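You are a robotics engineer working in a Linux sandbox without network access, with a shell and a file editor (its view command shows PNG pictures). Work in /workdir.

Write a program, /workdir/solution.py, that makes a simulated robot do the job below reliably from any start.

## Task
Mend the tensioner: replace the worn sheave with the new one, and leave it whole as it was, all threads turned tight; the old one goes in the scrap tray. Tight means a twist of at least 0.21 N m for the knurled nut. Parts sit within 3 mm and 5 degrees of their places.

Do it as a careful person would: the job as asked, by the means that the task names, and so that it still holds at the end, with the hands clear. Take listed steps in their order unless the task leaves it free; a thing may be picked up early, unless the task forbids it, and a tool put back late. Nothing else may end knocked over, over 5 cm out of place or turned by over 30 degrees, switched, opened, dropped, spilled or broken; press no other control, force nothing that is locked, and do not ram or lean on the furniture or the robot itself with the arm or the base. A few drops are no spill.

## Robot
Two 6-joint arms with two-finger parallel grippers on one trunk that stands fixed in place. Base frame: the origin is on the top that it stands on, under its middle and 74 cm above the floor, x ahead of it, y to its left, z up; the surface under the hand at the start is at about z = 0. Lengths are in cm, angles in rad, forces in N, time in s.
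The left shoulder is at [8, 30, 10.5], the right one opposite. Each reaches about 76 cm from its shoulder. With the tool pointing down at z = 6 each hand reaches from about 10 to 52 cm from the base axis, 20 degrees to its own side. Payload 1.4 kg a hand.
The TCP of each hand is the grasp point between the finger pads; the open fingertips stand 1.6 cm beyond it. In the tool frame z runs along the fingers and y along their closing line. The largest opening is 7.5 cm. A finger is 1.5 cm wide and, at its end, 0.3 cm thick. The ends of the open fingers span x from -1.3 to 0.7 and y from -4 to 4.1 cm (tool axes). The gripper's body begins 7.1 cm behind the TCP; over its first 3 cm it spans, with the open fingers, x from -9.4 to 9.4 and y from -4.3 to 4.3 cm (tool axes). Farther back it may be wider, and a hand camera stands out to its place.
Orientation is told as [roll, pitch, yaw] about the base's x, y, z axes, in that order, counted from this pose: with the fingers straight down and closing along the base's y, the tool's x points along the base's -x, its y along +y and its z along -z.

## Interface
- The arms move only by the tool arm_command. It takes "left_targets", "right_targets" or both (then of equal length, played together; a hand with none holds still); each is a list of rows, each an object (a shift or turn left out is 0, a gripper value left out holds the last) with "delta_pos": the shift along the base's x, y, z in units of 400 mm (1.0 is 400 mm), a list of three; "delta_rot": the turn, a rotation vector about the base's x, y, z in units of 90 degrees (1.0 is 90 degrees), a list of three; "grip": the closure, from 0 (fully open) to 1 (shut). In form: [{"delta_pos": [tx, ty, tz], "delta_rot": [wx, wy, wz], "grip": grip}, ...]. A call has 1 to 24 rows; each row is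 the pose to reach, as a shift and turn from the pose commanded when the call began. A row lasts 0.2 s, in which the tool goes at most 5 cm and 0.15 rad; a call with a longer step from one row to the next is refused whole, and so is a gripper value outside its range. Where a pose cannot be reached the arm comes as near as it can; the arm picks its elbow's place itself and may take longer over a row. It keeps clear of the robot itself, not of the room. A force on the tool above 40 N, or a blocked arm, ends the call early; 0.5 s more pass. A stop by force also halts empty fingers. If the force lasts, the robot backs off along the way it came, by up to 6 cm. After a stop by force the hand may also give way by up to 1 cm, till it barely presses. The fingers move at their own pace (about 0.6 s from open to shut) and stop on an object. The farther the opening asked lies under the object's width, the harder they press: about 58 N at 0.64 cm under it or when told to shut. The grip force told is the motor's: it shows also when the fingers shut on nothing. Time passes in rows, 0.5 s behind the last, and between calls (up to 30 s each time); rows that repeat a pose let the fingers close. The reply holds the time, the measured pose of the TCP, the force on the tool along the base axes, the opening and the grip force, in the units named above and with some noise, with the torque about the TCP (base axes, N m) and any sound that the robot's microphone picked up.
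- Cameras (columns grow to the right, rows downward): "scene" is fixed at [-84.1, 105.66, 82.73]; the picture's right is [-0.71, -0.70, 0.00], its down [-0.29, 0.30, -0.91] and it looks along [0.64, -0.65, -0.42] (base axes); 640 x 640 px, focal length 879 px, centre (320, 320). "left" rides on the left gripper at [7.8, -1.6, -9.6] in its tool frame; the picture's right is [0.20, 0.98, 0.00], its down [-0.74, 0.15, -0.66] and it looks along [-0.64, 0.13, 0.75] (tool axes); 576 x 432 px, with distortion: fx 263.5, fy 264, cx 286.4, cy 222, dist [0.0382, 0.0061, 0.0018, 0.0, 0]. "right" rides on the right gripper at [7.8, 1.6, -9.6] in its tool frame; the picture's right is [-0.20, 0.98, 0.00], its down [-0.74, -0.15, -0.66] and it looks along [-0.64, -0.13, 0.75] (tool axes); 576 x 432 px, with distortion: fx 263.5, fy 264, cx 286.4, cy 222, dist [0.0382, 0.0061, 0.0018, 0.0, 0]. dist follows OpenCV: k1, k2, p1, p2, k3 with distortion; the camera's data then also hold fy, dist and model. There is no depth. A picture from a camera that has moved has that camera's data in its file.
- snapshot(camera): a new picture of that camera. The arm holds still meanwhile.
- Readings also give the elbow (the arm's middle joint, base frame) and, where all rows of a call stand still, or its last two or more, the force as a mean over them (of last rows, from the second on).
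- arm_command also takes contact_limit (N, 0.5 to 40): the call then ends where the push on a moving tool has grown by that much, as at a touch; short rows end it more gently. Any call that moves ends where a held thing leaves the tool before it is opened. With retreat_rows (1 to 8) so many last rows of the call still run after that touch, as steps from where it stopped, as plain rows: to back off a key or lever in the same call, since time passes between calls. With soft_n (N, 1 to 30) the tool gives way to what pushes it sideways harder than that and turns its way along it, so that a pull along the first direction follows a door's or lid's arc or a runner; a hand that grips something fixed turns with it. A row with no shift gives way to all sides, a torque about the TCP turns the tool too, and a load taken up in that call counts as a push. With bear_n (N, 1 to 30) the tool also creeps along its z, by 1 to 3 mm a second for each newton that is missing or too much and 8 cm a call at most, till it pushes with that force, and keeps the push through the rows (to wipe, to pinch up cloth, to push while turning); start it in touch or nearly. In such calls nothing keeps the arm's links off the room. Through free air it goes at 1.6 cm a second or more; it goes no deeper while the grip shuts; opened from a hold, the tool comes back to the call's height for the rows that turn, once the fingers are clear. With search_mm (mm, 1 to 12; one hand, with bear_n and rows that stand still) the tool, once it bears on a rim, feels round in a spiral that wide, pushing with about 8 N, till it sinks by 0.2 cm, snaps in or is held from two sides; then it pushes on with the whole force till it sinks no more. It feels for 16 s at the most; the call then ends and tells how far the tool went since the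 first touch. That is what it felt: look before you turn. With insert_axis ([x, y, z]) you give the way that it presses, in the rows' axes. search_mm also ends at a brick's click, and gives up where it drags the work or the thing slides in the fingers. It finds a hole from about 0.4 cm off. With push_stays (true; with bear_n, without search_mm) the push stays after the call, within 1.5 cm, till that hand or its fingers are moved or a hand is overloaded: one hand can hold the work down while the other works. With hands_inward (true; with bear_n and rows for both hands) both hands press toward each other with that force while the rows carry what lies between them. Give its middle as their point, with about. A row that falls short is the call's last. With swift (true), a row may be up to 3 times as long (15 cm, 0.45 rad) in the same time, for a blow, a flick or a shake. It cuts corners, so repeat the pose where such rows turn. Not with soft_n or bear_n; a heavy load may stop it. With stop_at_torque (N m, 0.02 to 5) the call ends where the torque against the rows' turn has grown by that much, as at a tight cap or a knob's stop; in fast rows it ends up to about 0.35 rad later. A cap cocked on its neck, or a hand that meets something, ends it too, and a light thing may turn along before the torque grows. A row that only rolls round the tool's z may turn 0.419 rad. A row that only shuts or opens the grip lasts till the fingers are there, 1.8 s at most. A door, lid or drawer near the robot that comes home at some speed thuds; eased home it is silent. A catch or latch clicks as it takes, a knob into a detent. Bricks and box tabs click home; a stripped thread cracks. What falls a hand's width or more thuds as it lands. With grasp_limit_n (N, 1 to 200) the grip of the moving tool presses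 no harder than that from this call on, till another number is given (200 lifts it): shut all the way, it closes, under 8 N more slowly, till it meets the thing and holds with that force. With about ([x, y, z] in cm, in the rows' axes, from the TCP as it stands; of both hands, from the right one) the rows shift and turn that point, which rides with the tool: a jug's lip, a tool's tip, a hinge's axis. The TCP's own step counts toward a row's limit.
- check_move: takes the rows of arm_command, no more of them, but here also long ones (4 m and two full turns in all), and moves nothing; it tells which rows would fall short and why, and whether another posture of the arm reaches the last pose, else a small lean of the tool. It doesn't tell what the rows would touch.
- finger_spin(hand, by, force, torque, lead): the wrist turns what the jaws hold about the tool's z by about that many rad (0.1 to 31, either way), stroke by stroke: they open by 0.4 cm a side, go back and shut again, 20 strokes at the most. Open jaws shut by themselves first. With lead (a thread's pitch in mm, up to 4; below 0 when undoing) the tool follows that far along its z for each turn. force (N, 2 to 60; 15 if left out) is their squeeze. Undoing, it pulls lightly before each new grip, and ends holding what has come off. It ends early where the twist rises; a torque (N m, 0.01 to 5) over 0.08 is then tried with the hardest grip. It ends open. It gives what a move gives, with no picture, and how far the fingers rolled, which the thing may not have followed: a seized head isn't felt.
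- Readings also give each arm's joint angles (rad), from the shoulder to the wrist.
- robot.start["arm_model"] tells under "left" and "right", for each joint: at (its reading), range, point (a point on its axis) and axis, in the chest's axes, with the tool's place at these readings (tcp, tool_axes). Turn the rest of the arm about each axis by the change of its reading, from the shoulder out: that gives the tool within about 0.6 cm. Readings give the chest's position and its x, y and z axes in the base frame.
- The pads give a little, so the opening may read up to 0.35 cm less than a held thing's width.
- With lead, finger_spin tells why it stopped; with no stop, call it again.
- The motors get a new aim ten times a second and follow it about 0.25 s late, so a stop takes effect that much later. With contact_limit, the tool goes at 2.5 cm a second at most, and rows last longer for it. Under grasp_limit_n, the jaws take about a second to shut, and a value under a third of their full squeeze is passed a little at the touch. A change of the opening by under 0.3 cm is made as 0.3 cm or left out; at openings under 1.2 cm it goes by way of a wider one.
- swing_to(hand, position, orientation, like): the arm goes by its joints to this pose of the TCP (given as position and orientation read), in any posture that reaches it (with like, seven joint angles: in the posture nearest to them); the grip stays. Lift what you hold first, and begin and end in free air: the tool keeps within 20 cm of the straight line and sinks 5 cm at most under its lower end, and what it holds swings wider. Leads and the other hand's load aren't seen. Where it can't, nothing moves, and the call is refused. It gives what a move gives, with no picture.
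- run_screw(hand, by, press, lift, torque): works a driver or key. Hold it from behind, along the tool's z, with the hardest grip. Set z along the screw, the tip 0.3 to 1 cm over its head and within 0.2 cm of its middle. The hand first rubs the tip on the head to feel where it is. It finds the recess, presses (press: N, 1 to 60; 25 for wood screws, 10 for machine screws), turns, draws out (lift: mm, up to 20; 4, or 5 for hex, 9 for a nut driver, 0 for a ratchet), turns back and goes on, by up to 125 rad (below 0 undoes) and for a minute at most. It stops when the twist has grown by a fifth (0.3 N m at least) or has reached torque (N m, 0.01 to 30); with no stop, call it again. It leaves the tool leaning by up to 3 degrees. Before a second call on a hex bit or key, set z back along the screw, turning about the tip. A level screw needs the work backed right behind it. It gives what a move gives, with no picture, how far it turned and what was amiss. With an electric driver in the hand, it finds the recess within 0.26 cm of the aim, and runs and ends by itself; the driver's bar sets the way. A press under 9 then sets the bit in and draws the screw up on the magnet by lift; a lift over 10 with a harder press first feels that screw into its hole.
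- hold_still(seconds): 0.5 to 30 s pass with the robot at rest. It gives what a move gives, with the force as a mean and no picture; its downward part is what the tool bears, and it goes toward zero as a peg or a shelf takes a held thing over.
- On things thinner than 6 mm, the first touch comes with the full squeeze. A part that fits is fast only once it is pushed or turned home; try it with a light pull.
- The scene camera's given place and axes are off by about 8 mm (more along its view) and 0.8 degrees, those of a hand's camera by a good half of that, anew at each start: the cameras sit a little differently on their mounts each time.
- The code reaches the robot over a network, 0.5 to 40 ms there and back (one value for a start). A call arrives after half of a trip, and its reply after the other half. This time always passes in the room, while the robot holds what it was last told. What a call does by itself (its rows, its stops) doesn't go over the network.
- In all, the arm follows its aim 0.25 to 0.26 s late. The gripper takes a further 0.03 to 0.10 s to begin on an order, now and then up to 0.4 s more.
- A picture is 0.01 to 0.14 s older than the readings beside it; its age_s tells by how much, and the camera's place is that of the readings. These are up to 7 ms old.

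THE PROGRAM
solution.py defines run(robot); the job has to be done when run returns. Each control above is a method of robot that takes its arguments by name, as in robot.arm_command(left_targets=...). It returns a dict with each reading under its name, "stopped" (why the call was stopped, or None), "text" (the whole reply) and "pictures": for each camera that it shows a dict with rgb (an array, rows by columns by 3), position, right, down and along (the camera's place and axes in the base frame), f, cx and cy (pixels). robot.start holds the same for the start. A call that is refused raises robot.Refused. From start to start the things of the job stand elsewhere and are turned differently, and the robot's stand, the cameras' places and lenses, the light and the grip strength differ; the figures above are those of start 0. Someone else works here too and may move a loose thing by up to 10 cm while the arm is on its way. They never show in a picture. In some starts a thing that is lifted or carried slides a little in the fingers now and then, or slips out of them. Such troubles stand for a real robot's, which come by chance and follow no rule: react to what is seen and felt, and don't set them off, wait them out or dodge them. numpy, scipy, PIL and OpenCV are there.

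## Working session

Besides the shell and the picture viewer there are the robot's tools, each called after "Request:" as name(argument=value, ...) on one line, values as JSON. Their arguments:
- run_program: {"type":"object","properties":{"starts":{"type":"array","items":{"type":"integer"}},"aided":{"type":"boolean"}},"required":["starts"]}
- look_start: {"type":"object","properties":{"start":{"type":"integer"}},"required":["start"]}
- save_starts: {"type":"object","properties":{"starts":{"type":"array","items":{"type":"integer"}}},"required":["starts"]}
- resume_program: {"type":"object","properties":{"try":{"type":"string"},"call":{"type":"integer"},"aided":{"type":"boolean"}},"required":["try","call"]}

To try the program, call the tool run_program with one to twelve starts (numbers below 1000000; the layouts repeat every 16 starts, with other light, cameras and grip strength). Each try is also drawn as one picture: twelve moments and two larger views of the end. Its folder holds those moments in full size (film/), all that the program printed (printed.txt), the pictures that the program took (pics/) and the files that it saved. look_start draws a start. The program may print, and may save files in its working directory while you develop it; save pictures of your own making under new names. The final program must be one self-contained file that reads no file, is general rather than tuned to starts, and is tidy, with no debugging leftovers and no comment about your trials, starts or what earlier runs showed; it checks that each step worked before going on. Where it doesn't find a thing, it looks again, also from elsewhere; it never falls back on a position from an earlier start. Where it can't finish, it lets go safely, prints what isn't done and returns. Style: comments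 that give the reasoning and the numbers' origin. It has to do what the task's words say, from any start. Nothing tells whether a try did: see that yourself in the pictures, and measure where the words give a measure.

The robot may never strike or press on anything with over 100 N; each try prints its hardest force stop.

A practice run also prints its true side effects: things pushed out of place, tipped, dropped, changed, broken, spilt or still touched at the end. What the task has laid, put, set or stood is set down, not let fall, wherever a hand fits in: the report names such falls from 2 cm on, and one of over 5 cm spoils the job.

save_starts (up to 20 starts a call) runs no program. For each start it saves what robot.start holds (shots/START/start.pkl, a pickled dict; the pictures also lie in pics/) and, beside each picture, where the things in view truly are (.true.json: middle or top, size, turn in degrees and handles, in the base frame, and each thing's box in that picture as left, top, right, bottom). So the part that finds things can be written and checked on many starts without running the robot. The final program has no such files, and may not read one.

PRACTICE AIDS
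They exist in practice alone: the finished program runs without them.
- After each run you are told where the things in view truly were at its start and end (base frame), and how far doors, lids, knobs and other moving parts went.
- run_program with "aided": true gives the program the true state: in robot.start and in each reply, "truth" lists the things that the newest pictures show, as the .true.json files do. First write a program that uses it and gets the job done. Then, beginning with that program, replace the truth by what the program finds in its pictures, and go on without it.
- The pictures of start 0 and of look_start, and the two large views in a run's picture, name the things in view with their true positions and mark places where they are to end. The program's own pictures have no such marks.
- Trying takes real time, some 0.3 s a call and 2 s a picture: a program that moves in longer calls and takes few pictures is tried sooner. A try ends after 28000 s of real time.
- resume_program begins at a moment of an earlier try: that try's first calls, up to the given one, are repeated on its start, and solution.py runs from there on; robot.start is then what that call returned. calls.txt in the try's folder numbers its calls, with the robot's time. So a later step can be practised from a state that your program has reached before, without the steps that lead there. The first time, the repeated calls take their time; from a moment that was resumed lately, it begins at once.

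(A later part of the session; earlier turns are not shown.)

```bash
cd /workdir; ls; wc -l src/*.py; cat src/a_geometry.py src/b_*.py
```

```text
dev
pics
runs
shots
solution.py
src
start0
   90 src/a_geometry.py
  333 src/b_vision.py
   99 src/c_shapes.py
  192 src/d_arm.py
  180 src/e_bench.py
  444 src/f_job.py
 1338 total
from functools import lru_cache
from itertools import product

import cv2
import numpy as np
from scipy.linalg import block_diag
from scipy.spatial import ConvexHull
from scipy.spatial.transform import Rotation

# ---------------------------------------------------------------- poses (4 x 4, cm and rad)
DEG = np.pi / 180
UP = np.array([0., 0., 1.])
DOWN = np.diag([-1., 1., -1.])      # the tool's axes at orientation [0, 0, 0]


def frame(R=np.eye(3), p=(0, 0, 0)):
    T = np.eye(4)
    T[:3, :3], T[:3, 3] = R, p
    return T


def inv(T):
    return frame(T[:3, :3].T, -T[:3, :3].T @ T[:3, 3])


def apply(T, points):
    return np.asarray(points) @ T[:3, :3].T + T[:3, 3]


def turn(vector):
    return Rotation.from_rotvec(vector).as_matrix()


def rotvec(R):
    return Rotation.from_matrix(R).as_rotvec()


def twist(x):
    return frame(turn(x[3:]), x[:3])


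def untwist(T):
    return np.r_[T[:3, 3], rotvec(T[:3, :3])]


def at(x, y, z=0., yaw=0.):
    return frame(turn([0, 0, yaw]), (x, y, z))


def gap(A, B):
    """Shift and turn, in base axes, that take pose A to pose B."""
    return np.r_[B[:3, 3] - A[:3, 3], rotvec(B[:3, :3] @ A[:3, :3].T)]


def moved(T, x):
    """Pose T shifted by x[:3] and turned about its own origin by x[3:], in base axes."""
    return frame(turn(x[3:]) @ T[:3, :3], T[:3, 3] + x[:3])


def between(A, B, shift, angle):
    """Poses from after A up to B, no farther apart than a shift and an angle."""
    x = gap(A, B)
    n = int(max(norm(x[:3]) / shift, norm(x[3:]) / angle)) + 1
    return [moved(A, x * k / n) for k in range(1, n + 1)]


def raised(T, dz):
    return at(0, 0, dz) @ T


def yaw_of(T):
    return np.arctan2(-T[0, 1], T[1, 1])


def at_height(pose, z):
    return raised(pose, z - pose[2, 3])


def upright(pose):
    return at(*pose[:3, 3], yaw_of(pose))


def wrap(angle, period=2 * np.pi):
    return (angle + period / 2) % period - period / 2


def norm(v):
    return float(np.linalg.norm(v))


# ---------------------------------------------------------------- colours
TABLE, BLUE, YELLOW, BROWN, RED, BRASS, BLACK, STEEL, GREY, FINGER, HOLE = range(11)
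# Each material's tone (redness, yellowness, log brightness; the bench top is 0), and how much each of
# the three varies with light, shade and camera. Measured on hand camera pictures.
PAINT = np.array([
    [0, 0, -.15, .008, .014, .3],           # bench top
    [-.19, -.28, -.85, .06, .07, .33],      # base plate
    [.09, .29, -.45, .025, .07, .28],       # good sheaves
    [.10, .18, -.9, .025, .035, .28],       # worn sheave
    [.47, .24, -.95, .11, .07, .3],         # tie bar
    [.08, .2, -.55, .05, .06, .42],         # nuts
    [.02, .03, -1.7, .06, .07, .4],         # spacers
    [-.007, -.03, -.65, .018, .03, .4],     # posts, bolts and bearings
    [-.01, -.033, -.7, .01, .022, .33],     # tray
    [.003, 0, -1.2, .02, .025, .3],         # fingers
    [.1, .24, -1.65, .06, .1, .45]])        # a nut's bore


def tone(colour):
    total = colour.sum(-1) + 0.15
    r, g, b = np.moveaxis(colour, -1, 0)
    return np.stack([(r - g) / total, ((r + g) / 2 - b) / total, np.log(total / 3.15)], -1)


def likeness(tones, material):
    paint = PAINT[material]
    off = (((tones - paint[..., :3]) / paint[..., 3:]) ** 2).sum(-1)
    return (1 + off / 5) ** -4 / paint[..., 3:].prod(-1)


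# ---------------------------------------------------------------- shapes
class Solid:
    """A rigid shape, made of upright cylinders (x, y, z0, z1, radius, bore radius, material)
    and convex hulls (corners, material)."""

    def __init__(self, cylinders=(), hulls=()):
        self.cylinders = np.array(cylinders, float).reshape(-1, 7)
        self.materials = [int(m) for m in self.cylinders[:, 6]] + [m for _, m in hulls]
        self.hulls = []
        for corners, _ in hulls:
            hull = ConvexHull(np.array(corners, float))
            planes = hull.equations
            ridges = np.array([(*np.delete(hull.simplices[i], k), i, j)
                               for i, row in enumerate(hull.neighbors) for k, j in enumerate(row)
                               if i < j and planes[i, :3] @ planes[j, :3] < 0.99999])
            self.hulls.append((np.unique(planes.round(6), axis=0), hull.points[ridges[:, :2]],
                               planes[ridges[:, 2:]]))

    def distance(self, points):
        """How far each point lies outside, at least; bores count as filled."""
        x, y, z0, z1, r = self.cylinders.T[:5, :, None]
        px, py, pz = points.T
        pieces = [np.maximum(np.hypot(px - x, py - y) - r, np.maximum(z0 - pz, pz - z1))]
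        pieces += [(planes[:, :3] @ points.T + planes[:, 3:]).max(0)[None] for planes, _, _ in self.hulls]
        return np.concatenate(pieces).min(0)

    def hits(self, eye, rays):
        """How far along each ray each piece is met (inf: not at all)."""
        x, y, z0, z1, r, bore = self.cylinders.T[:6, :, None]
        ox, oy = eye[0] - x, eye[1] - y
        flat = rays[:, 0] ** 2 + rays[:, 1] ** 2 + 1e-12
        mid = -(ox * rays[:, 0] + oy * rays[:, 1]) / flat
        half, hollow = np.sqrt(np.maximum(mid ** 2 - (ox ** 2 + oy ** 2 - np.array([r, bore]) ** 2) / flat, 0))
        ends = (np.array([z0, z1]) - eye[2]) / (rays[:, 2] + 1e-12)
        enter = np.maximum(mid - half, ends.min(0))
        enter = [np.where(abs(enter - mid) < hollow, mid + hollow, enter)]
        leave = [np.minimum(mid + half, ends.max(0))]
        for planes, _, _ in self.hulls:
            rate = planes[:, :3] @ rays.T + 1e-12
            t = -(planes[:, :3] @ eye + planes[:, 3])[:, None] / rate
            enter.append(np.where(rate < 0, t, -np.inf).max(0)[None])
            leave.append(np.where(rate > 0, t, np.inf).min(0)[None])
        enter, leave = np.concatenate(enter), np.concatenate(leave)
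        return np.where((enter < leave) & (enter > 0), enter, np.inf)

    def outline(self, eye, pitch):
        """Rows (point, tangent, piece) on each piece's silhouette, `pitch` rad apart."""
        rows = []

        def line(a, b, piece):
            n = max(1, int(norm(b - a) / (pitch * norm((a + b) / 2 - eye))))
            s = (np.arange(n)[:, None] + 0.5) / n
            rows.append(np.c_[a + s * (b - a), np.tile(np.r_[b - a, piece], (n, 1))])

        for piece, (x, y, z0, z1, r, bore, _) in enumerate(self.cylinders):
            v = eye[:2] - (x, y)
            n = max(10, int(2 * np.pi * r / (pitch * norm(eye - (x, y, z1)))))
            a = np.arange(n) * 2 * np.pi / n
            ring = np.c_[np.cos(a), np.sin(a)]
            for z, face_seen in ((z0, eye[2] < z0), (z1, eye[2] > z1)):
                for radius, c in ((r, ring[(ring @ v > r) != face_seen]),
                                  (bore, ring[((ring @ v > bore) == face_seen) & (bore > 0)])):
                    one = np.ones(len(c))
                    rows.append(np.c_[c * radius + (x, y), z * one, -c[:, 1], c[:, 0], 0 * one, piece * one])
            if norm(v) > r and z1 - z0 > 0.15:
                for side in (-1, 1):
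                    a = np.arctan2(v[1], v[0]) + side * np.arccos(r / norm(v))
                    foot = np.array([x + r * np.cos(a), y + r * np.sin(a), z0])
                    line(foot, foot + (z1 - z0) * UP, piece)
        for piece, (_, ridges, faces) in enumerate(self.hulls, len(self.cylinders)):
            seen = faces[..., :3] @ eye + faces[..., 3] > 0
            for a, b in ridges[seen[:, 0] != seen[:, 1]]:
                line(a, b, piece)
        return np.concatenate(rows)


# ---------------------------------------------------------------- pictures
PITCH = 4       # px between the points at which an edge is measured


class View:
    """A picture with its lens; colours are taken relative to the pale bench top."""

    def __init__(self, picture):
        rgb = picture['rgb']
        self.size = np.array(rgb.shape[1::-1])
        self.focal = np.array([picture['f'], picture.get('fy', picture['f'])])
        self.centre = np.array([picture['cx'], picture['cy']])
        self.dist = np.array(picture.get('dist', np.zeros(5)), float)
        axes = np.array([picture['right'], picture['down'], picture['along']]).T
        self.pose = frame(Rotation.from_matrix(axes).as_matrix(), picture['position'])
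        some = rgb[::4, ::4].reshape(-1, 3).astype(float)
        pale = some[(np.ptp(some, axis=1) < 0.3 * some.max(1)) & (some.mean(1) > 100)]
        self.white = np.median(pale, 0) if len(pale) > 100 else np.full(3, 170.)
        self.rgb = (rgb / self.white).astype(np.float32)
        self._maps = None

    def pixels(self, points):
        """Where points, given in the camera's axes, show (OpenCV's lens model)."""
        x, y = np.moveaxis(points[..., :2] / np.maximum(points[..., 2:], 1e-3), -1, 0)
        k1, k2, p1, p2, k3 = self.dist
        r2 = x * x + y * y
        k = 1 + r2 * (k1 + r2 * (k2 + r2 * k3))
        u = x * k + 2 * p1 * x * y + p2 * (r2 + 2 * x * x)
        v = y * k + p1 * (r2 + 2 * y * y) + 2 * p2 * x * y
        return np.stack([u, v], -1) * self.focal + self.centre

    def inside(self, uv, margin=0):
        return ((uv >= margin) & (uv <= self.size - 1 - margin)).all(-1)

    def shows(self, materials, uv, rivals):
        """0 to 1: how surely the picture at uv shows the materials, and not their rivals or anything else."""
        if self._maps is None:
            tones = tone(cv2.GaussianBlur(self.rgb, (0, 0), 1))
            self._maps = np.stack([likeness(tones, m) for m in range(len(PAINT))]).astype(np.float32)
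        u, v = np.moveaxis(np.clip(uv, 0, self.size - 1).round().astype(int), -1, 0)
        like = self._maps[materials, v, u]
        return like / (like + self._maps[rivals, v, u] + 10) * self.inside(uv)


def first_hit(bodies, rays):
    """Index of the piece that each camera ray meets first; -1 for none."""
    depth = np.concatenate([solid.hits(inv(T)[:3, 3], rays @ T[:3, :3]) for solid, T in bodies])
    return np.where(np.isfinite(depth.min(0)), depth.argmin(0), -1)


def materials_of(bodies):
    """The material of each piece, and last that of the background."""
    return np.array([m for solid, _ in bodies for m in solid.materials] + [TABLE])


class Edges:
    """The points at which bodies (solid, pose in the camera) should show a change of colour."""

    def __init__(self, view, bodies, wanted, pitch=PITCH):
        focal = view.focal[0]
        first = np.cumsum([0] + [len(solid.materials) for solid, _ in bodies])
        rows = [np.zeros((0, 11))]
        for i in wanted:
            solid, T = bodies[i]
            o = solid.outline(inv(T)[:3, 3], pitch / focal)
            rows.append(np.c_[apply(T, o[:, :3]), o[:, 3:6] @ T[:3, :3].T, o[:, 6] + first[i],
                              np.full(len(o), i), o[:, :3]])
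        rows = np.concatenate(rows)
        rows = rows[(rows[:, 2] > 1) & view.inside(view.pixels(rows[:, :3]), 4)]
        materials = materials_of(bodies)
        ray = rows[:, :3] / rows[:, 2:3]
        along = rows[:, 3:5] - ray[:, :2] * rows[:, 5:6]
        out = np.c_[-along[:, 1], along[:, 0], np.zeros(len(rows))]
        out /= focal * np.linalg.norm(out, axis=1)[:, None] + 1e-12     # one pixel across the edge
        a, b = first_hit(bodies, ray - 0.05 * out), first_hit(bodies, ray + 0.05 * out)
        flip = b == rows[:, 6]
        out[flip] *= -1
        a, b = np.where(flip, b, a), np.where(flip, a, b)
        keep = np.flatnonzero((a == rows[:, 6]) & (materials[a] != materials[b]))
        for piece, side in ((a, -2.5), (b, 2.5)):       # a second edge this near would blur into it
            keep = keep[materials[first_hit(bodies, ray[keep] + side * out[keep])] == materials[piece[keep]]]
        self.body, self.local = rows[keep, 7].astype(int), rows[keep, 8:]
        self.inner, self.outer = materials[a[keep]], materials[b[keep]]
        self.uv = view.pixels(ray[keep])
        normal = view.pixels(ray[keep] + out[keep]) - self.uv
        self.normal = normal / np.linalg.norm(normal, axis=1)[:, None]

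    def measure(self, view, reach):
        """Offsets (px) to the picture's edges within `reach`, and which of them were found."""
        if not len(self.uv):
            return np.zeros(0), np.zeros(0, bool)
        s = np.arange(-reach - 4, reach + 4.01, 0.5)
        uv = self.uv[:, None] + self.normal[:, None] * s[:, None]
        colours = cv2.remap(view.rgb, uv.astype(np.float32), None, cv2.INTER_LINEAR,
                            borderMode=cv2.BORDER_REPLICATE)
        tones = tone(colours)
        a, b = likeness(tones, self.inner[:, None]), likeness(tones, self.outer[:, None])
        # Outside, a colour that is neither's (the leaflet, the room) counts half.
        weight = view.inside(uv) / (a + b + 3)
        a, b = np.cumsum(a * weight, 1), np.cumsum((b + 1.5) * weight, 1)
        j, n = np.arange(8, len(s) - 8), np.arange(len(uv))
        score = np.minimum(a[:, j - 1] - a[:, j - 7], b[:, j + 6] - b[:, j]) / 6
        best = (score - 0.15 * (s[j] / reach) ** 2).argmax(1)
        # The steepest change from the one side's colour to the other's gives the fraction of a pixel.
        window = colours[n[:, None], j[best, None] + np.arange(-7, 8)]
        step = window[:, 10:14].mean(1) - window[:, 1:5].mean(1)
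        slope = cv2.GaussianBlur(((window[:, 2:] - window[:, :-2]) * step[:, None]).sum(-1), (5, 1), 1)
        peak = slope[:, 2:-2].argmax(1) + 2
        lo, mid, hi = slope[n, peak - 1], slope[n, peak], slope[n, peak + 1]
        fraction = np.clip((lo - hi) / np.minimum(2 * (lo + hi - 2 * mid), -1e-9), -1, 1)
        found = (score[n, best] > 0.4) & (mid >= np.maximum(lo, hi)) & (np.linalg.norm(step, axis=1) > 0.1)
        return s[j[best]] + (peak - 6 + fraction) / 2, found


class Body:
    """A solid in a fit. Its pose is in the base frame, or in the tool's if it is `carried`.
    `spread` (6, own axes) frees the pose; one that is not `used` only hides others."""

    def __init__(self, solid, pose, carried=False, spread=None, used=True):
        self.solid, self.pose, self.carried, self.spread, self.used = solid, pose, carried, spread, used
        self.expected = self.matched = 0

    def in_camera(self, tool, mount):
        return self.solid, inv(mount) @ (self.pose if self.carried else inv(tool) @ self.pose)


def share(bodies):
    """The share of these bodies' edges that a fit found; a few edges alone prove little."""
    return sum(b.matched for b in bodies) / (sum(b.expected for b in bodies) + 5)


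def fit(view, tool, doubt, mount, bodies, reaches, start=None):
    """Gauss-Newton fit of the tool's pose (covariance `doubt`, base axes) and of the free bodies to
    the picture's edges, sought within fewer pixels each round. Gives the pose and its covariance."""
    free = [b for b in bodies if b.spread is not None]
    priors = [tool] + [b.pose for b in free]
    axes = np.kron(np.eye(2), tool[:3, :3])
    stiff = block_diag(np.linalg.inv(axes.T @ doubt @ axes), *[np.diag(1 / b.spread ** 2) for b in free])
    wanted = [i for i, b in enumerate(bodies) if b.used]
    tool = tool if start is None else start
    for reach in reaches:
        edges = Edges(view, [b.in_camera(tool, mount) for b in bodies], wanted)
        offset, found = edges.measure(view, reach)
        seen = edges.uv + edges.normal * offset[:, None]
        fixed = ~np.array([b.carried for b in bodies])[edges.body]
        for _ in range(4):
            T = np.array([b.in_camera(tool, mount)[1] for b in bodies])[edges.body]
            P = np.einsum('nij,nj->ni', T[:, :3, :3], edges.local) + T[:, :3, 3]
            miss = ((view.pixels(P) - seen) * edges.normal).sum(1)
            slope = np.c_[edges.normal, -(edges.normal * P[:, :2]).sum(1) / P[:, 2]] * view.focal[0] / P[:, 2:]
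            g = slope @ mount[:3, :3].T
            columns = [-np.c_[g, np.cross(apply(mount, P), g)] * fixed[:, None]]
            g = np.einsum('nij,ni->nj', T[:, :3, :3], slope)
            columns += [np.c_[g, np.cross(edges.local, g)] * (edges.body == bodies.index(b))[:, None] for b in free]
            J = np.hstack(columns)
            # Neighbouring points err together, so each counts as if it were good to 1 px only.
            weight = found / (1 + (miss / (reach / 4)) ** 2)
            drift = np.concatenate([untwist(inv(a) @ b) for a, b in zip(priors, [tool] + [b.pose for b in free])])
            H = J.T @ (J * weight[:, None]) + stiff
            x = -np.linalg.solve(H, J.T @ (weight * miss) + stiff @ drift).reshape(-1, 6)
            tool = tool @ twist(x[0])
            for b, step in zip(free, x[1:]):
                b.pose = b.pose @ twist(step)
    for i, b in enumerate(bodies):
        own = edges.body == i
        b.expected, b.matched = own.sum(), (own & found & (abs(miss) < 1.2)).sum()
    DBG.fit(view, edges, -miss, found, seen)
    return tool, axes @ np.linalg.inv(H)[:6, :6] @ axes.T


def rough_turn(view, edges, reach=50):
    """The turn of the camera that lays the edges roughly between their colours."""
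    if len(edges.uv) < 10:
        return np.eye(3)
    grid = np.mgrid[-reach:reach + 1:2, -reach:reach + 1:2].reshape(2, -1).T
    best = []
    for roll in np.arange(-6, 7, 3) * DEG:
        score = 1
        for side, material, rival in ((-3, edges.inner, edges.outer), (3, edges.outer, edges.inner)):
            uv = (edges.uv + side * edges.normal - view.centre) @ turn(roll * UP)[:2, :2].T + view.centre
            score = score * view.shows(material, uv + grid[:, None], rival)
        score = score.mean(1)
        best.append((score.max(), roll, *(grid[score.argmax()] / view.focal)))
    _, roll, du, dv = max(best)
    return (turn([-dv, du, 0]) @ turn(roll * UP)).T


# ---------------------------------------------------------------- searching a picture
CELL = 0.5
GROUND = np.moveaxis(np.mgrid[0:56:CELL, -56:56:CELL], 0, -1)     # all that the hands can reach


def level(view, camera, known, z):
    """The cells of GROUND at height z: their pixels, and the material of the known body that
    their rays meet (TABLE for none)."""
    rays = apply(inv(camera), np.dstack([GROUND, np.full(GROUND.shape[:2], z)]))
    uv = view.pixels(rays)
    shown = view.inside(uv) & (rays[..., 2] > 1) & (np.hypot(rays[..., 0], rays[..., 1]) < 1.5 * rays[..., 2])
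    uv[~shown] = -1
    expected = np.full(shown.shape, TABLE)
    expected[shown] = materials_of(known)[first_hit(known, rays[shown])]
    return uv, expected


def sightings(view, camera, known, kind, z):
    """Likely poses, best first, of a thing of this kind lying on a level at height z: patches of its
    colour and size, ringed by another colour, that no known body accounts for."""
    uv, expected = level(view, camera, known, z + 0.6 * kind.height)
    evidence = np.minimum(view.shows(kind.paint, uv, expected), view.shows(kind.paint, uv, TABLE))
    evidence *= (expected != kind.paint) & (expected != FINGER)
    n = int((kind.radius + 2.5) / CELL)
    cells = np.mgrid[-n:n + 1, -n:n + 1].reshape(2, -1).T * CELL
    yaws = np.arange(0, 1 if kind.round else 180, 6) * DEG
    score = []
    for yaw in yaws:
        outside = kind.margin(cells @ turn(yaw * UP)[:2, :2]).reshape(2 * n + 1, -1)
        core, ring = outside < 0, (outside > 0.6) & (outside < 1.8)
        score.append(cv2.filter2D(evidence, -1, core / core.sum() - ring / ring.sum(), borderType=cv2.BORDER_CONSTANT))
    score = np.array(score)
    for _ in range(4):
        k, *cell = np.unravel_index(score.argmax(), score.shape)
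        if score.max() < 0.2:
            return
        centre = GROUND[tuple(cell)]
        yield at(*centre, z, yaws[k])
        alike = abs(wrap(yaws - yaws[k], np.pi)) < 50 * DEG
        score[alike[:, None, None] & (np.linalg.norm(GROUND - centre, axis=-1) < kind.half.min() + 1.5)] = 0
```

```bash
cd /workdir; cat src/c_*.py src/d_*.py
```

```text
# ---------------------------------------------------------------- the parts' drawings
# All sizes were measured on the parts with the hand cameras. A part's origin is the middle of its
# underside, and the fingers close along its y.
POST_Y = 5.5
STACK_Z = (1.83, 4.22, 5.16, 7.53)      # seats of sheave, spacer, sheave, spacer on each post
BAR_Z, NUT_Z = 8.47, 9.46
SHOULDER_Z, STUD_TOP = 8.5, 10.57       # where a post's shaft ends, and where its thread does
TRAY_FLOOR = 0.4


def box(hx, hy, z0, z1, x=0., y=0.):
    return [(x + a * hx, y + b * hy, z) for a in (-1, 1) for b in (-1, 1) for z in (z0, z1)]


class Kind:
    """What things of one kind share. `half` is the footprint: (radius,) or (half length, half width).
    The fingers take it where it is `width` wide, with their tips at height `tips` and the middle of
    the touch at height `pads`. Below the height `mouth` it has found its way onto a post."""

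    def __init__(self, solid, paint, half, height, width=0., tips=0., pads=0., mouth=0.):
        self.solid, self.paint, self.half, self.height = solid, paint, np.array(half), height
        self.width, self.tips, self.pads, self.mouth = width, tips, pads, mouth
        self.round, self.radius = len(half) == 1, norm(half)
        self.proof = 0.3 if paint == GREY else 0.45      # the share of edges that shows it; grey blurs into its shade
        self.girth = 2 * np.pi * self.radius if self.round else 4 * sum(half)
        self.opening = width + 1.6      # leaves 0.8 a side, over twice the arm's lag
        grid = np.mgrid[-10:10.1:0.5, -10:10.1:0.5].reshape(2, -1).T
        rim = grid[abs(self.margin(grid) + 0.2) < 0.3]
        self.skin = np.array([(x, y, z) for x, y in rim[::2] for z in (0, height)])

    def margin(self, xy):
        """How far points lie outside the footprint."""
        return np.hypot(*xy.T) - self.radius if self.round else (abs(xy) - self.half).max(1)

    def grip(self, tilt):
        """The hand's pose in the part's frame. It leans about the closing line, so the pads stay upright."""
        R = turn([0, -tilt, 0]) @ DOWN
        z = self.tips + TIP * np.cos(tilt) + FINGER_CUTS[0][0] * np.sin(tilt)
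        return frame(R, (-(R @ [-0.1, 0, (z - self.pads) / np.cos(tilt)])[0], 0, z))


def sheave_kind(paint):
    # The rim is wider than the fingers open, so a sheave is taken by its hub.
    solid = Solid([(0, 0, .04, .25, 4.5, 0, paint), (0, 0, 1.03, 1.22, 4.5, 0, paint), (0, 0, 0, 1.23, 3.9, 0, paint),
                   (0, 0, .01, 2.36, 1.78, 0, paint), (0, 0, 2.36, 2.362, 1.2, 0, STEEL)])
    return Kind(solid, paint, (4.5,), 2.36, 3.6, 1.5, 1.9, SHOULDER_Z - .5)


def tray_kind():
    # Four upright walls, 0.5 thick, that meet in rounded corners.
    half, cut = np.array([7.5, 6.75]), np.array([(0, .9), (.25, .25), (.5, .5)])
    ends = [[(side * x, end * y) for x, y in half - cut for end in (-1, 1)] for side in (-1, 1)]
    sides = [[(end * x, side * y) for x, y in half - cut[:, ::-1] for end in (-1, 1)] for side in (-1, 1)]
    hulls = [[(x, y, z) for x, y in wall for z in (0, 3.2)] for wall in ends + sides] + [box(7.1, 6.35, 0, TRAY_FLOOR)]
    return Kind(Solid([], [(corners, GREY) for corners in hulls]), GREY, half, 3.2)


SHEAVE, WORN, TRAY = sheave_kind(YELLOW), sheave_kind(BROWN), tray_kind()
SPACER = Kind(Solid([(0, 0, 0, .92, 1.34, .85, BLACK)]), BLACK, (1.34,), .92, 2.7, .22, .55, SHOULDER_Z - .45)
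NUT = Kind(Solid([(0, 0, 0, .53, .8, 0, BRASS), (0, 0, .53, 1.38, 1.46, 0, BRASS), (0, 0, 1.38, 1.382, .42, 0, HOLE)]),
           BRASS, (1.46,), 1.38, 2.85, .42, .95, STUD_TOP - .2)
BAR = Kind(Solid([], [(box(7.49, 1.49, 0, .97), RED)]), RED, (7.49, 1.49), .97, 3., .2, .55, STUD_TOP - .5)
PLATE = Kind(Solid(
    [(a * 4.9, b * 10.4, 1.2, top, r, 0, STEEL) for a in (-1, 1) for b in (-1, 1) for top, r in ((1.3, .65), (1.58, .46))]
    + [(0, b * POST_Y, 1.2, top, r, 0, STEEL) for b in (-1, 1) for top, r in ((SHOULDER_Z - .1, .75), (STUD_TOP, .4))],
    [(box(5.98, 11.48, .15, 1.) + box(5.78, 11.28, 0, 1.2), BLUE)]), BLUE, (6, 11.5), 1.2)

# The mast, the arms' feet and their mounting plates, as far out as the robot itself refuses to go.
ROBOT = Solid([(0, 0, 0, 60, 5.5, 0, GREY)] + [(6, y, 0, 17, 6.2, 0, GREY) for y in (-30, 30)],
              [(box(4, 10.5, 0, .5, 6, y), GREY) for y in (-30, 30)])

# Cuts through a finger, from the tip up: near x, far x, z, then its outer and inner face at the near
# and at the far edge (from the pad's plane).
FINGER_CUTS = [(.62, -.59, 1.49, .27, 0, .27, 0), (.63, -2.89, -1.2, .74, .06, .36, .06),
               (.64, -4.1, -2.5, 1.27, .37, .67, .17), (.65, -5.8, -4.88, 2.25, .45, 1., .05),
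               (.65, -6., -5.6, 2.45, .6, 2., .6)]
TIP = 1.5


def finger_cuts(opening, side):
    return [[(x, side * (opening / 2 + t), z) for x, t in ((near, a), (near, b), (far, c), (far, d))]
            for near, far, z, a, b, c, d in FINGER_CUTS]


@lru_cache(64)
def hand_solids(opening):
    """The fingers' ends, whose outline is sharp, and the rest of the gripper, in the tool's frame."""
    sides = [finger_cuts(opening, side) for side in (-1, 1)]
    return (Solid([], [(cuts[i] + cuts[i + 1], FINGER) for cuts in sides for i in (0, 1)]),
            Solid([], [(sum(cuts[2:], []), FINGER) for cuts in sides] + [(box(3.2, 7.2, -9, -5.6, x=-2.6), FINGER)]))


def hand_skin(opening):
    """Points on the fingers, on the gripper's body (its stated size) and on the camera's housing, in the tool's frame."""
    body = [(x, y, -7.1) for x in np.linspace(-9.4, 9.4, 9) for y in np.linspace(-4.3, 4.3, 5)]
    body += [(11.2, y, -9.6) for y in (-1.6, 1.6)]
    return np.array([p for side in (-1, 1) for cut in finger_cuts(opening, side) for p in cut] + body)


# ---------------------------------------------------------------- an arm
JOINTS = [0, 1, 3, 4, 5, 6]     # the third reading is no joint of these arms
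# The hand is not where the motors say. The error is taken as linear in 24 faults, here with their
# likely sizes: each joint's offset and scale, and a shift and turn of the tool and of the arm's foot.
FAULTS = np.repeat([.035, .015, .2, .01, .7, .02], [6, 6, 3, 3, 3, 3])
PLAY = np.repeat([.08, .004], 3)        # what these leave unexplained from one picture to the next


class Mishap(Exception):
    """Something went otherwise than planned; the part in hand is tried again."""


class Arm:
    """Poses are true ones, except `read` and `aim`, which are as the motors tell and take them."""

    def __init__(self, robot, name):
        self.robot, self.name, self.inward = robot, name, -1 if name == 'left' else 1
        start = robot.start
        model, chest = start['arm_model'][name], np.array(start['chest position'])
        self.home, self.limits = np.array(model['at'])[JOINTS], np.array(model['range'])[JOINTS]
        self.points, self.axes = np.array(model['point'])[JOINTS] + chest, np.array(model['axis'])[JOINTS]
        self.axes /= np.linalg.norm(self.axes, axis=1)[:, None]
        self.tool = frame(Rotation.from_matrix(np.array(model['tool_axes']).T).as_matrix(), model['tcp'] + chest)
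        self.foot = self.points[0, :2]
        self.faults, self.fault_doubt, self.residue = np.zeros(len(FAULTS)), np.diag(FAULTS ** 2), np.zeros(6)
        self.held, self.resting = None, False
        self.note(start)
        self.aim = self.read
        self.view = View(start['pictures'][name])
        self.told_mount = self.mount = inv(self.read) @ self.view.pose
        self.mount_share = 0
        self.fit_mount()

    def note(self, reply):
        n = self.name
        self.read = frame(Rotation.from_euler('xyz', reply[n + '_orientation']).as_matrix() @ DOWN, reply[n + '_position'])
        self.joints = np.array(reply[n + '_joint angles'])[JOINTS]
        self.opening, self.torque = reply[n + '_grip_width'], reply[n + '_ft_torque'][2]

    def snapshot(self):
        self.view = View(self.robot.snapshot(camera=self.name)['pictures'][self.name])
        self.read, self.residue = self.view.pose @ inv(self.told_mount), np.zeros(6)

    def hand_bodies(self):
        return [Body(solid, np.eye(4), carried=True, used=False) for solid in hand_solids(round(self.opening, 1))]

    def fit_mount(self):
        """Finds where the camera really sits from how it sees the fingers; the clearest picture counts."""
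        tips, rest = hand_solids(self.opening)
        bodies = [Body(tips, np.eye(4)), Body(rest, np.eye(4), used=False)]
        doubt = np.diag(np.repeat([.5, .003], 3) ** 2)
        mount, _ = fit(self.view, self.told_mount, doubt, np.eye(4), bodies, (45, 30, 15, 6, 3, 2))
        if share(bodies) > self.mount_share:
            self.mount, self.mount_share = mount, share(bodies)

    # -- kinematics
    def forward(self, q):
        """The tool's pose at these joint angles, and its Jacobian."""
        T, columns = np.eye(4), []
        for point, axis, R in zip(self.points, self.axes, turn(self.axes * (q - self.home)[:, None])):
            columns.append((apply(T, point), T[:3, :3] @ axis))
            T = T @ frame(R, point - R @ point)
        T = T @ self.tool
        point, axis = np.array(columns).transpose(1, 0, 2)
        return T, np.c_[np.cross(axis, T[:3, 3] - point), axis].T

    def solve(self, T):
        """Joint angles for a pose, by damped least squares; None if there are none."""
        scale = np.repeat([1, 20], 3)       # a turn counts as at the end of a 20 cm hand
        q = self.home.copy()
        q[0], q[5] = self.heading(T[:, 3]) * self.axes[0, 2], self.spin(T) * self.axes[5, 2]
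        for _ in range(20):
            now, J = self.forward(q)
            miss, J = gap(now, T) * scale, J * scale[:, None]
            if norm(miss) < 0.02:
                return q
            step = np.linalg.solve(J.T @ J + 0.5 * np.eye(6), J.T @ miss)
            q += step * min(1, 0.4 / abs(step).max())
        return None

    def reaches(self, T):
        """Whether a pose leaves every joint 0.04 rad for corrections."""
        q = self.solve(self.as_read(T)) if 13 < self.radius(T[:, 3]) < 54 else None
        return q is not None and np.minimum(q - self.limits[:, 0], self.limits[:, 1] - q).min() > 0.04

    def radius(self, point):
        return norm(point[:2] - self.foot)

    def heading(self, point):
        return np.arctan2(*(point[:2] - self.foot)[::-1])

    def spin(self, T):
        return wrap(yaw_of(T) - self.heading(T[:, 3]))

    def outlook(self, heading, radius):
        """A pose from which the camera sees the bench, with the fingers 2.5 cm above all on it."""
        return at(*self.foot, 0, heading) @ frame(turn([0, -6 * DEG, 0]) @ DOWN, (radius, 0, 15))

    # -- the error of the readings, learnt from the pictures by a Kalman filter
    def levers(self, q):
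        """How each fault shifts and turns the tool."""
        T, J = self.forward(q)
        foot = np.eye(6)
        foot[:3, 3:] = np.cross(np.eye(3), T[:3, 3] - np.r_[self.foot, 0]).T
        return np.hstack([J, J * (q - self.home), np.kron(np.eye(2), T[:3, :3]), foot])

    def error(self, q):
        return self.levers(q) @ self.faults + self.residue

    @property
    def pose(self):
        return moved(self.read, self.error(self.joints))

    @property
    def doubt(self):
        A = self.levers(self.joints)
        return A @ self.fault_doubt @ A.T + np.diag(PLAY ** 2)

    def learn(self, pose, doubt):
        """Takes in the pose and covariance that a fit has made of `self.pose` and `self.doubt`."""
        A, error, before = self.levers(self.joints), gap(self.read, pose), self.doubt
        gain = self.fault_doubt @ A.T @ np.linalg.inv(before)
        self.faults = self.faults + gain @ (error - A @ self.faults)
        self.fault_doubt = self.fault_doubt - gain @ (before - doubt) @ gain.T
        self.residue = error - A @ self.faults

    def as_read(self, T):
        q = self.solve(moved(T, -self.error(self.joints)))
        return moved(T, -self.error(self.joints if q is None else q))

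    # -- moves
    def send(self, aims, opening=None, **options):
        """Plays aims as rows. Tells whether they ran out; only a stop that was asked for is no mishap."""
        grip = {} if opening is None else {'grip': float(np.clip(1 - opening / 7.5, 0, 1))}
        angle = 0.4 if 'swift' in options else 0.145        # just under what a row may turn
        aims = [T for a, b in zip([self.aim] + aims, aims) for T in between(a, b, 4.5, angle)]
        for i in range(0, len(aims), 24):
            steps = [gap(self.aim, T) for T in aims[i:i + 24]]
            rows = [{'delta_pos': (x[:3] / 40).tolist(), 'delta_rot': (x[3:] / (90 * DEG)).tolist(), **grip} for x in steps]
            try:
                reply = self.robot.arm_command(**{self.name + '_targets': rows}, **options)
            except self.robot.Refused as refusal:
                raise Mishap(f'a move was refused: {refusal}')
            self.note(reply)
            trouble = reply['stopped'] or ('out of reach' if 'out of reach' in reply['text'] else None)
            self.aim = self.read if trouble else aims[i:i + 24][-1]
            DBG.sent(self, reply, aims[i:i + 24][-1], options)
            if trouble and 'stop_at_torque' in options and 'torque' in trouble:
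                return False
            if trouble:
                raise Mishap(f'the {self.name} arm stopped: {trouble}')
        return True

    def line(self, aim, step=1.5):
        """Goes straight to an aim, `step` cm a row at most."""
        self.send(between(self.aim, aim, step, 0.1) + [aim])

    def go(self, T, step=1.5):
        self.line(self.as_read(T), step)

    def steer(self, T, step=0.7):
        """Moves the aim by what the hand is off a pose, but never over 1.2 cm (12 N) beyond it."""
        goal = self.as_read(T)
        beyond = gap(self.read, self.aim)
        beyond[:3] *= min(1, 1.2 / (norm(beyond[:3]) + 1e-9))
        self.line(moved(goal, beyond), step)

    def off(self, T):
        """How far the hand is from a pose; a turn counts as at the end of the tie bar's 5.5 cm."""
        x = gap(self.pose, T)
        return max(norm(x[:2]), abs(x[2]) / 1.5, POST_Y * norm(x[3:]))

    def cross(self, T, opening=None):
        """Goes to a far pose: straight, but no nearer to the arm's foot than the nearer end is."""
        a, b = self.aim, self.as_read(T)
        yaws = [self.heading(P[:, 3]) + self.spin(P) for P in (a, b)]
        leans = [at(0, 0, 0, -yaw) @ frame(P[:3, :3]) for yaw, P in zip(yaws, (a, b))]
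        least = min(self.radius(a[:, 3]), self.radius(b[:, 3]))
        n = int(max(norm(gap(a, b)[:3]) / 2.2, (abs(yaws[1] - yaws[0]) + norm(gap(*leans))) / 0.11)) + 1
        aims = []
        for s in np.arange(1, n + 1) / n:
            p = (1 - s) * a[:3, 3] + s * b[:3, 3]
            p[:2] = self.foot + (p[:2] - self.foot) * max(1, least / self.radius(p))
            aims.append(at(*p, (1 - s) * yaws[0] + s * yaws[1]) @ moved(leans[0], s * gap(*leans)))
        self.send(aims + [b], opening)
        # In free air the lag should vanish. What stays of it is sag, or a stop that has shifted the robot's aim.
        self.aim = moved(self.aim, gap(self.aim, self.read) / 2)

    def grip(self, opening):
        self.send([self.aim], opening)
```

```bash
cd /workdir; cat src/e_*.py
```

```text
# ---------------------------------------------------------------- what is on the bench
# How far a thing may be off its last known pose (cm and rad, own axes).
LYING = np.array([.5, .5, .001, .0001, .0001, .1])
ON_POST = np.array([.02, .02, .3, .002, .002, .002])
IN_HAND = np.array([.15, .03, .15, .01, .04, .01])      # the pads fix y, but let it slide and swing
FINE, WIDE = (8, 4, 2, 2), (24, 14, 8, 4, 2, 2)         # px within which edges are sought, round by round


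class Thing:
    """`pose` is in the base frame, in the tool's while the thing is held, and None while it is missing.
    A `mounted` thing is on the tensioner, so that the hand's pose can be taken from it."""

    def __init__(self, name, kind, seat=None):
        self.name, self.kind, self.seat = name, kind, seat
        self.pose, self.mounted, self.last = seat, seat is not None, None
        self.seen = False

    def body(self, pose, held, spread):
        if spread is not None and self.kind.round:      # a fit can't tell how a round thing is turned
            spread = np.r_[spread[:5], 1e-5]
        return Body(self.kind.solid, pose, held, spread)

    def lose(self, where):
        self.pose, self.mounted, self.last = None, False, where


class Bench:
    """Keeps track of the things and of the hands by fitting their drawings to the hand cameras' pictures."""

    def __init__(self):
        self.new, self.tray = Thing('new sheave', SHEAVE), Thing('scrap tray', TRAY)
        self.things = []
        self.bare = np.zeros(GROUND.shape[:2], bool)

    def assemble(self, pose):
        self.plate, self.bar = Thing('plate', PLATE, pose), Thing('tie bar', BAR, pose @ at(0, 0, BAR_Z, 90 * DEG))
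        self.nuts, self.stacks = [], []
        for side, y in (('right', -POST_Y), ('left', POST_Y)):
            self.nuts.append(Thing(f'{side} nut', NUT, pose @ at(0, y, NUT_Z)))
            self.stacks.append([Thing(f'{side} {name}', kind, pose @ at(0, y, z)) for name, kind, z in zip(
                ('lower sheave', 'lower spacer', 'upper sheave', 'upper spacer'), (SHEAVE, SPACER) * 2, STACK_Z)])
        self.things = [self.plate, self.bar, self.new, self.tray] + self.nuts + self.stacks[0] + self.stacks[1]

    def bodies(self, arm, gauged=()):
        """All known things as bodies. Loose ones may have been moved, and `gauged` ones may sit at another height."""
        return {t: t.body(t.pose, t is arm.held, IN_HAND if t is arm.held else LYING if not t.mounted
                          else ON_POST if t in gauged else None)
                for t in self.things if t.pose is not None}

    def known(self, arm):
        """The known things and the robot, as the camera has them."""
        bodies = [*self.bodies(arm).values(), *arm.hand_bodies(), Body(ROBOT, np.eye(4))]
        return [b.in_camera(arm.pose, arm.mount) for b in bodies]

    def register(self, arm, free, doubt, rough):
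        """Fits the arm's picture. Gives the hand's pose, its covariance and the bodies."""
        bodies = self.bodies(arm, free)
        everything, start = [*bodies.values(), *arm.hand_bodies()], None
        if rough:
            fixed = [i for i, t in enumerate(bodies) if t.mounted]
            R = rough_turn(arm.view, Edges(arm.view, self.known(arm), fixed, pitch=8))
            start = arm.pose @ arm.mount @ frame(R) @ inv(arm.mount)
        return *fit(arm.view, arm.pose, doubt, arm.mount, everything, WIDE if rough else FINE, start), bodies

    def look(self, arm, *free):
        """Takes a picture and updates the hand, what it holds and the `free` things, marking each as seen or not."""
        arm.snapshot()
        doubt = arm.doubt
        unsure = np.trace(doubt[3:, 3:]) > (1.2 * DEG) ** 2     # over 5 px: too far for the fine search
        for rough in (unsure, True):
            pose, left, bodies = self.register(arm, free, doubt, rough)
            fixed = [b for t, b in bodies.items() if t.mounted]
            agrees = share(fixed) > 0.55 or sum(b.expected for b in fixed) < 60
            if agrees:
                break
            arm.fault_doubt = arm.fault_doubt + np.diag((0.2 * FAULTS) ** 2)
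            doubt = arm.doubt
        DBG.look(arm, pose, left, bodies, free)
        if not agrees:
            raise Mishap('the tensioner does not look as expected')
        arm.learn(pose, left)
        for t, b in bodies.items():
            t.seen = share([b]) > t.kind.proof
            if t.mounted:
                t.pose = at_height(t.pose, b.pose[2, 3]) if t.seen else t.pose
            elif t is arm.held:
                self.follow(arm, t, b)
            elif b.expected > 0.4 * self.whole(arm, t.kind, t.pose):
                if t.seen:
                    t.pose = b.pose
                else:
                    t.lose(t.pose)
        for t in self.things:
            if t.pose is None:
                self.spot(arm, t)

    def whole(self, arm, kind, pose):
        """About how many edge points a thing would show if nothing hid it."""
        return kind.girth * arm.view.focal[0] / (PITCH * norm(pose[:3, 3] - (arm.pose @ arm.mount)[:3, 3]))

    def fit_alone(self, arm, thing, pose, spread):
        """Fits one thing from a rough pose, with the hand and all else fixed."""
        body = thing.body(pose, thing is arm.held, spread)
        others = [Body(b.solid, b.pose, b.carried, used=False) for t, b in self.bodies(arm).items() if t is not thing]
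        fit(arm.view, arm.pose, np.eye(6) * 1e-8, arm.mount, [body] + others + arm.hand_bodies(), WIDE[1:])
        DBG.spot(arm, thing, pose, body)
        return body

    def follow(self, arm, thing, body):
        """Updates the held part. If it fits badly, it may have slid or swung farther than a fine fit follows."""
        if share([body]) < 0.65:
            starts = [at(x, 0, z) @ thing.pose @ frame(turn([0, swing, 0]))
                      for x, z, swing in product((-.4, .4), (0, .6), (-.2, .2))]
            body = max([body] + [self.fit_alone(arm, thing, pose, 4 * IN_HAND) for pose in starts], key=lambda b: b.matched)
        thing.seen = share([body]) > thing.kind.proof
        if thing.seen:
            thing.pose = body.pose

    def spot_tensioner(self, arm):
        """Fits the tensioner to a new picture: where the other hand saw it, or round anything like its
        red bar. Gives the hand's position in the tensioner's frame."""
        arm.snapshot()
        hand = [b.in_camera(arm.pose, arm.mount) for b in arm.hand_bodies()]
        before = [self.plate.pose] if self.things else []
        yaw = yaw_of(before[0]) if before else 0     # its two ends are alike
        guesses = [at(*bar[:2, 3], 0, yaw + wrap(yaw_of(bar) - 90 * DEG - yaw, np.pi))
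                   for bar in sightings(arm.view, arm.pose @ arm.mount, hand, BAR, BAR_Z)]
        for guess in before + guesses:
            self.assemble(guess)
            pose, _, bodies = self.register(arm, (), np.diag(np.repeat([2, .08], 3) ** 2), True)
            DBG.look(arm, pose, _, bodies, ())
            # The leaflet's flat drawings match under half of the edges.
            if share(bodies.values()) > 0.6 and sum(b.matched for b in bodies.values()) > 100:
                self.assemble(at_height(upright(arm.pose @ inv(pose) @ guess), 0))
                return (inv(guess) @ pose)[:2, 3]
        self.things = []
        for pose in before:
            self.assemble(pose)
        return None

    def anchor(self, seen, read):
        """Places the tensioner by the two hands' positions, which the motors tell far better than their angles."""
        yaw = np.arctan2(*(read[1] - read[0])[::-1]) - np.arctan2(*(seen[1] - seen[0])[::-1])
        self.assemble(at(*np.mean(read, 0), 0, yaw) @ at(*-np.mean(seen, 0)))

    def brownness(self, arm, sheaves):
        """For each sheave, how many of its edge points are brown, less those that are yellow."""
        order = list(self.bodies(arm))
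        edges = Edges(arm.view, self.known(arm), [order.index(t) for t in sheaves])
        inside = edges.uv - 3 * edges.normal
        vote = arm.view.shows(BROWN, inside, YELLOW) - arm.view.shows(YELLOW, inside, BROWN)
        return np.array([vote[edges.body == order.index(t)].sum() for t in sheaves])

    def note_bare(self, arm):
        uv, expected = level(arm.view, arm.pose @ arm.mount, self.known(arm), 0)
        self.bare |= (expected == TABLE) & (arm.view.shows(TABLE, uv, GREY) > 0.5)

    def spot(self, arm, thing):
        """Seeks a missing thing in the arm's picture: on the bench, and on whatever it may have fallen on."""
        best = 0.4      # the share of its whole outline; a glimpse of less may be a drawing on the leaflet
        for pose in sightings(arm.view, arm.pose @ arm.mount, self.known(arm), thing.kind, 0):
            body = self.fit_alone(arm, thing, pose, 2 * LYING)
            found = body.matched / self.whole(arm, thing.kind, pose)
            if found > best and share([body]) > thing.kind.proof + 0.1:
                best, thing.pose = found, body.pose
        if thing.pose is not None and thing.last is not None:       # of its two like ends, the one turned less
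            turned = yaw_of(thing.pose) - yaw_of(thing.last)
            thing.pose = thing.pose @ at(0, 0, 0, wrap(turned, np.pi) - turned)

    def clearance(self, points, but):
        """How near points come to the known things, but for one."""
        return min(t.kind.solid.distance(apply(inv(t.pose), points)).min()
                   for t in self.things if t.pose is not None and t is not but)

    def is_bare(self, kind, pose):
        """Whether a thing would have 2.5 cm of free bench round it."""
        under = kind.margin(apply(inv(pose), np.c_[GROUND.reshape(-1, 2), np.zeros(self.bare.size)])[:, :2]) < 1.5
        return self.bare.ravel()[under].mean() > 0.97
```

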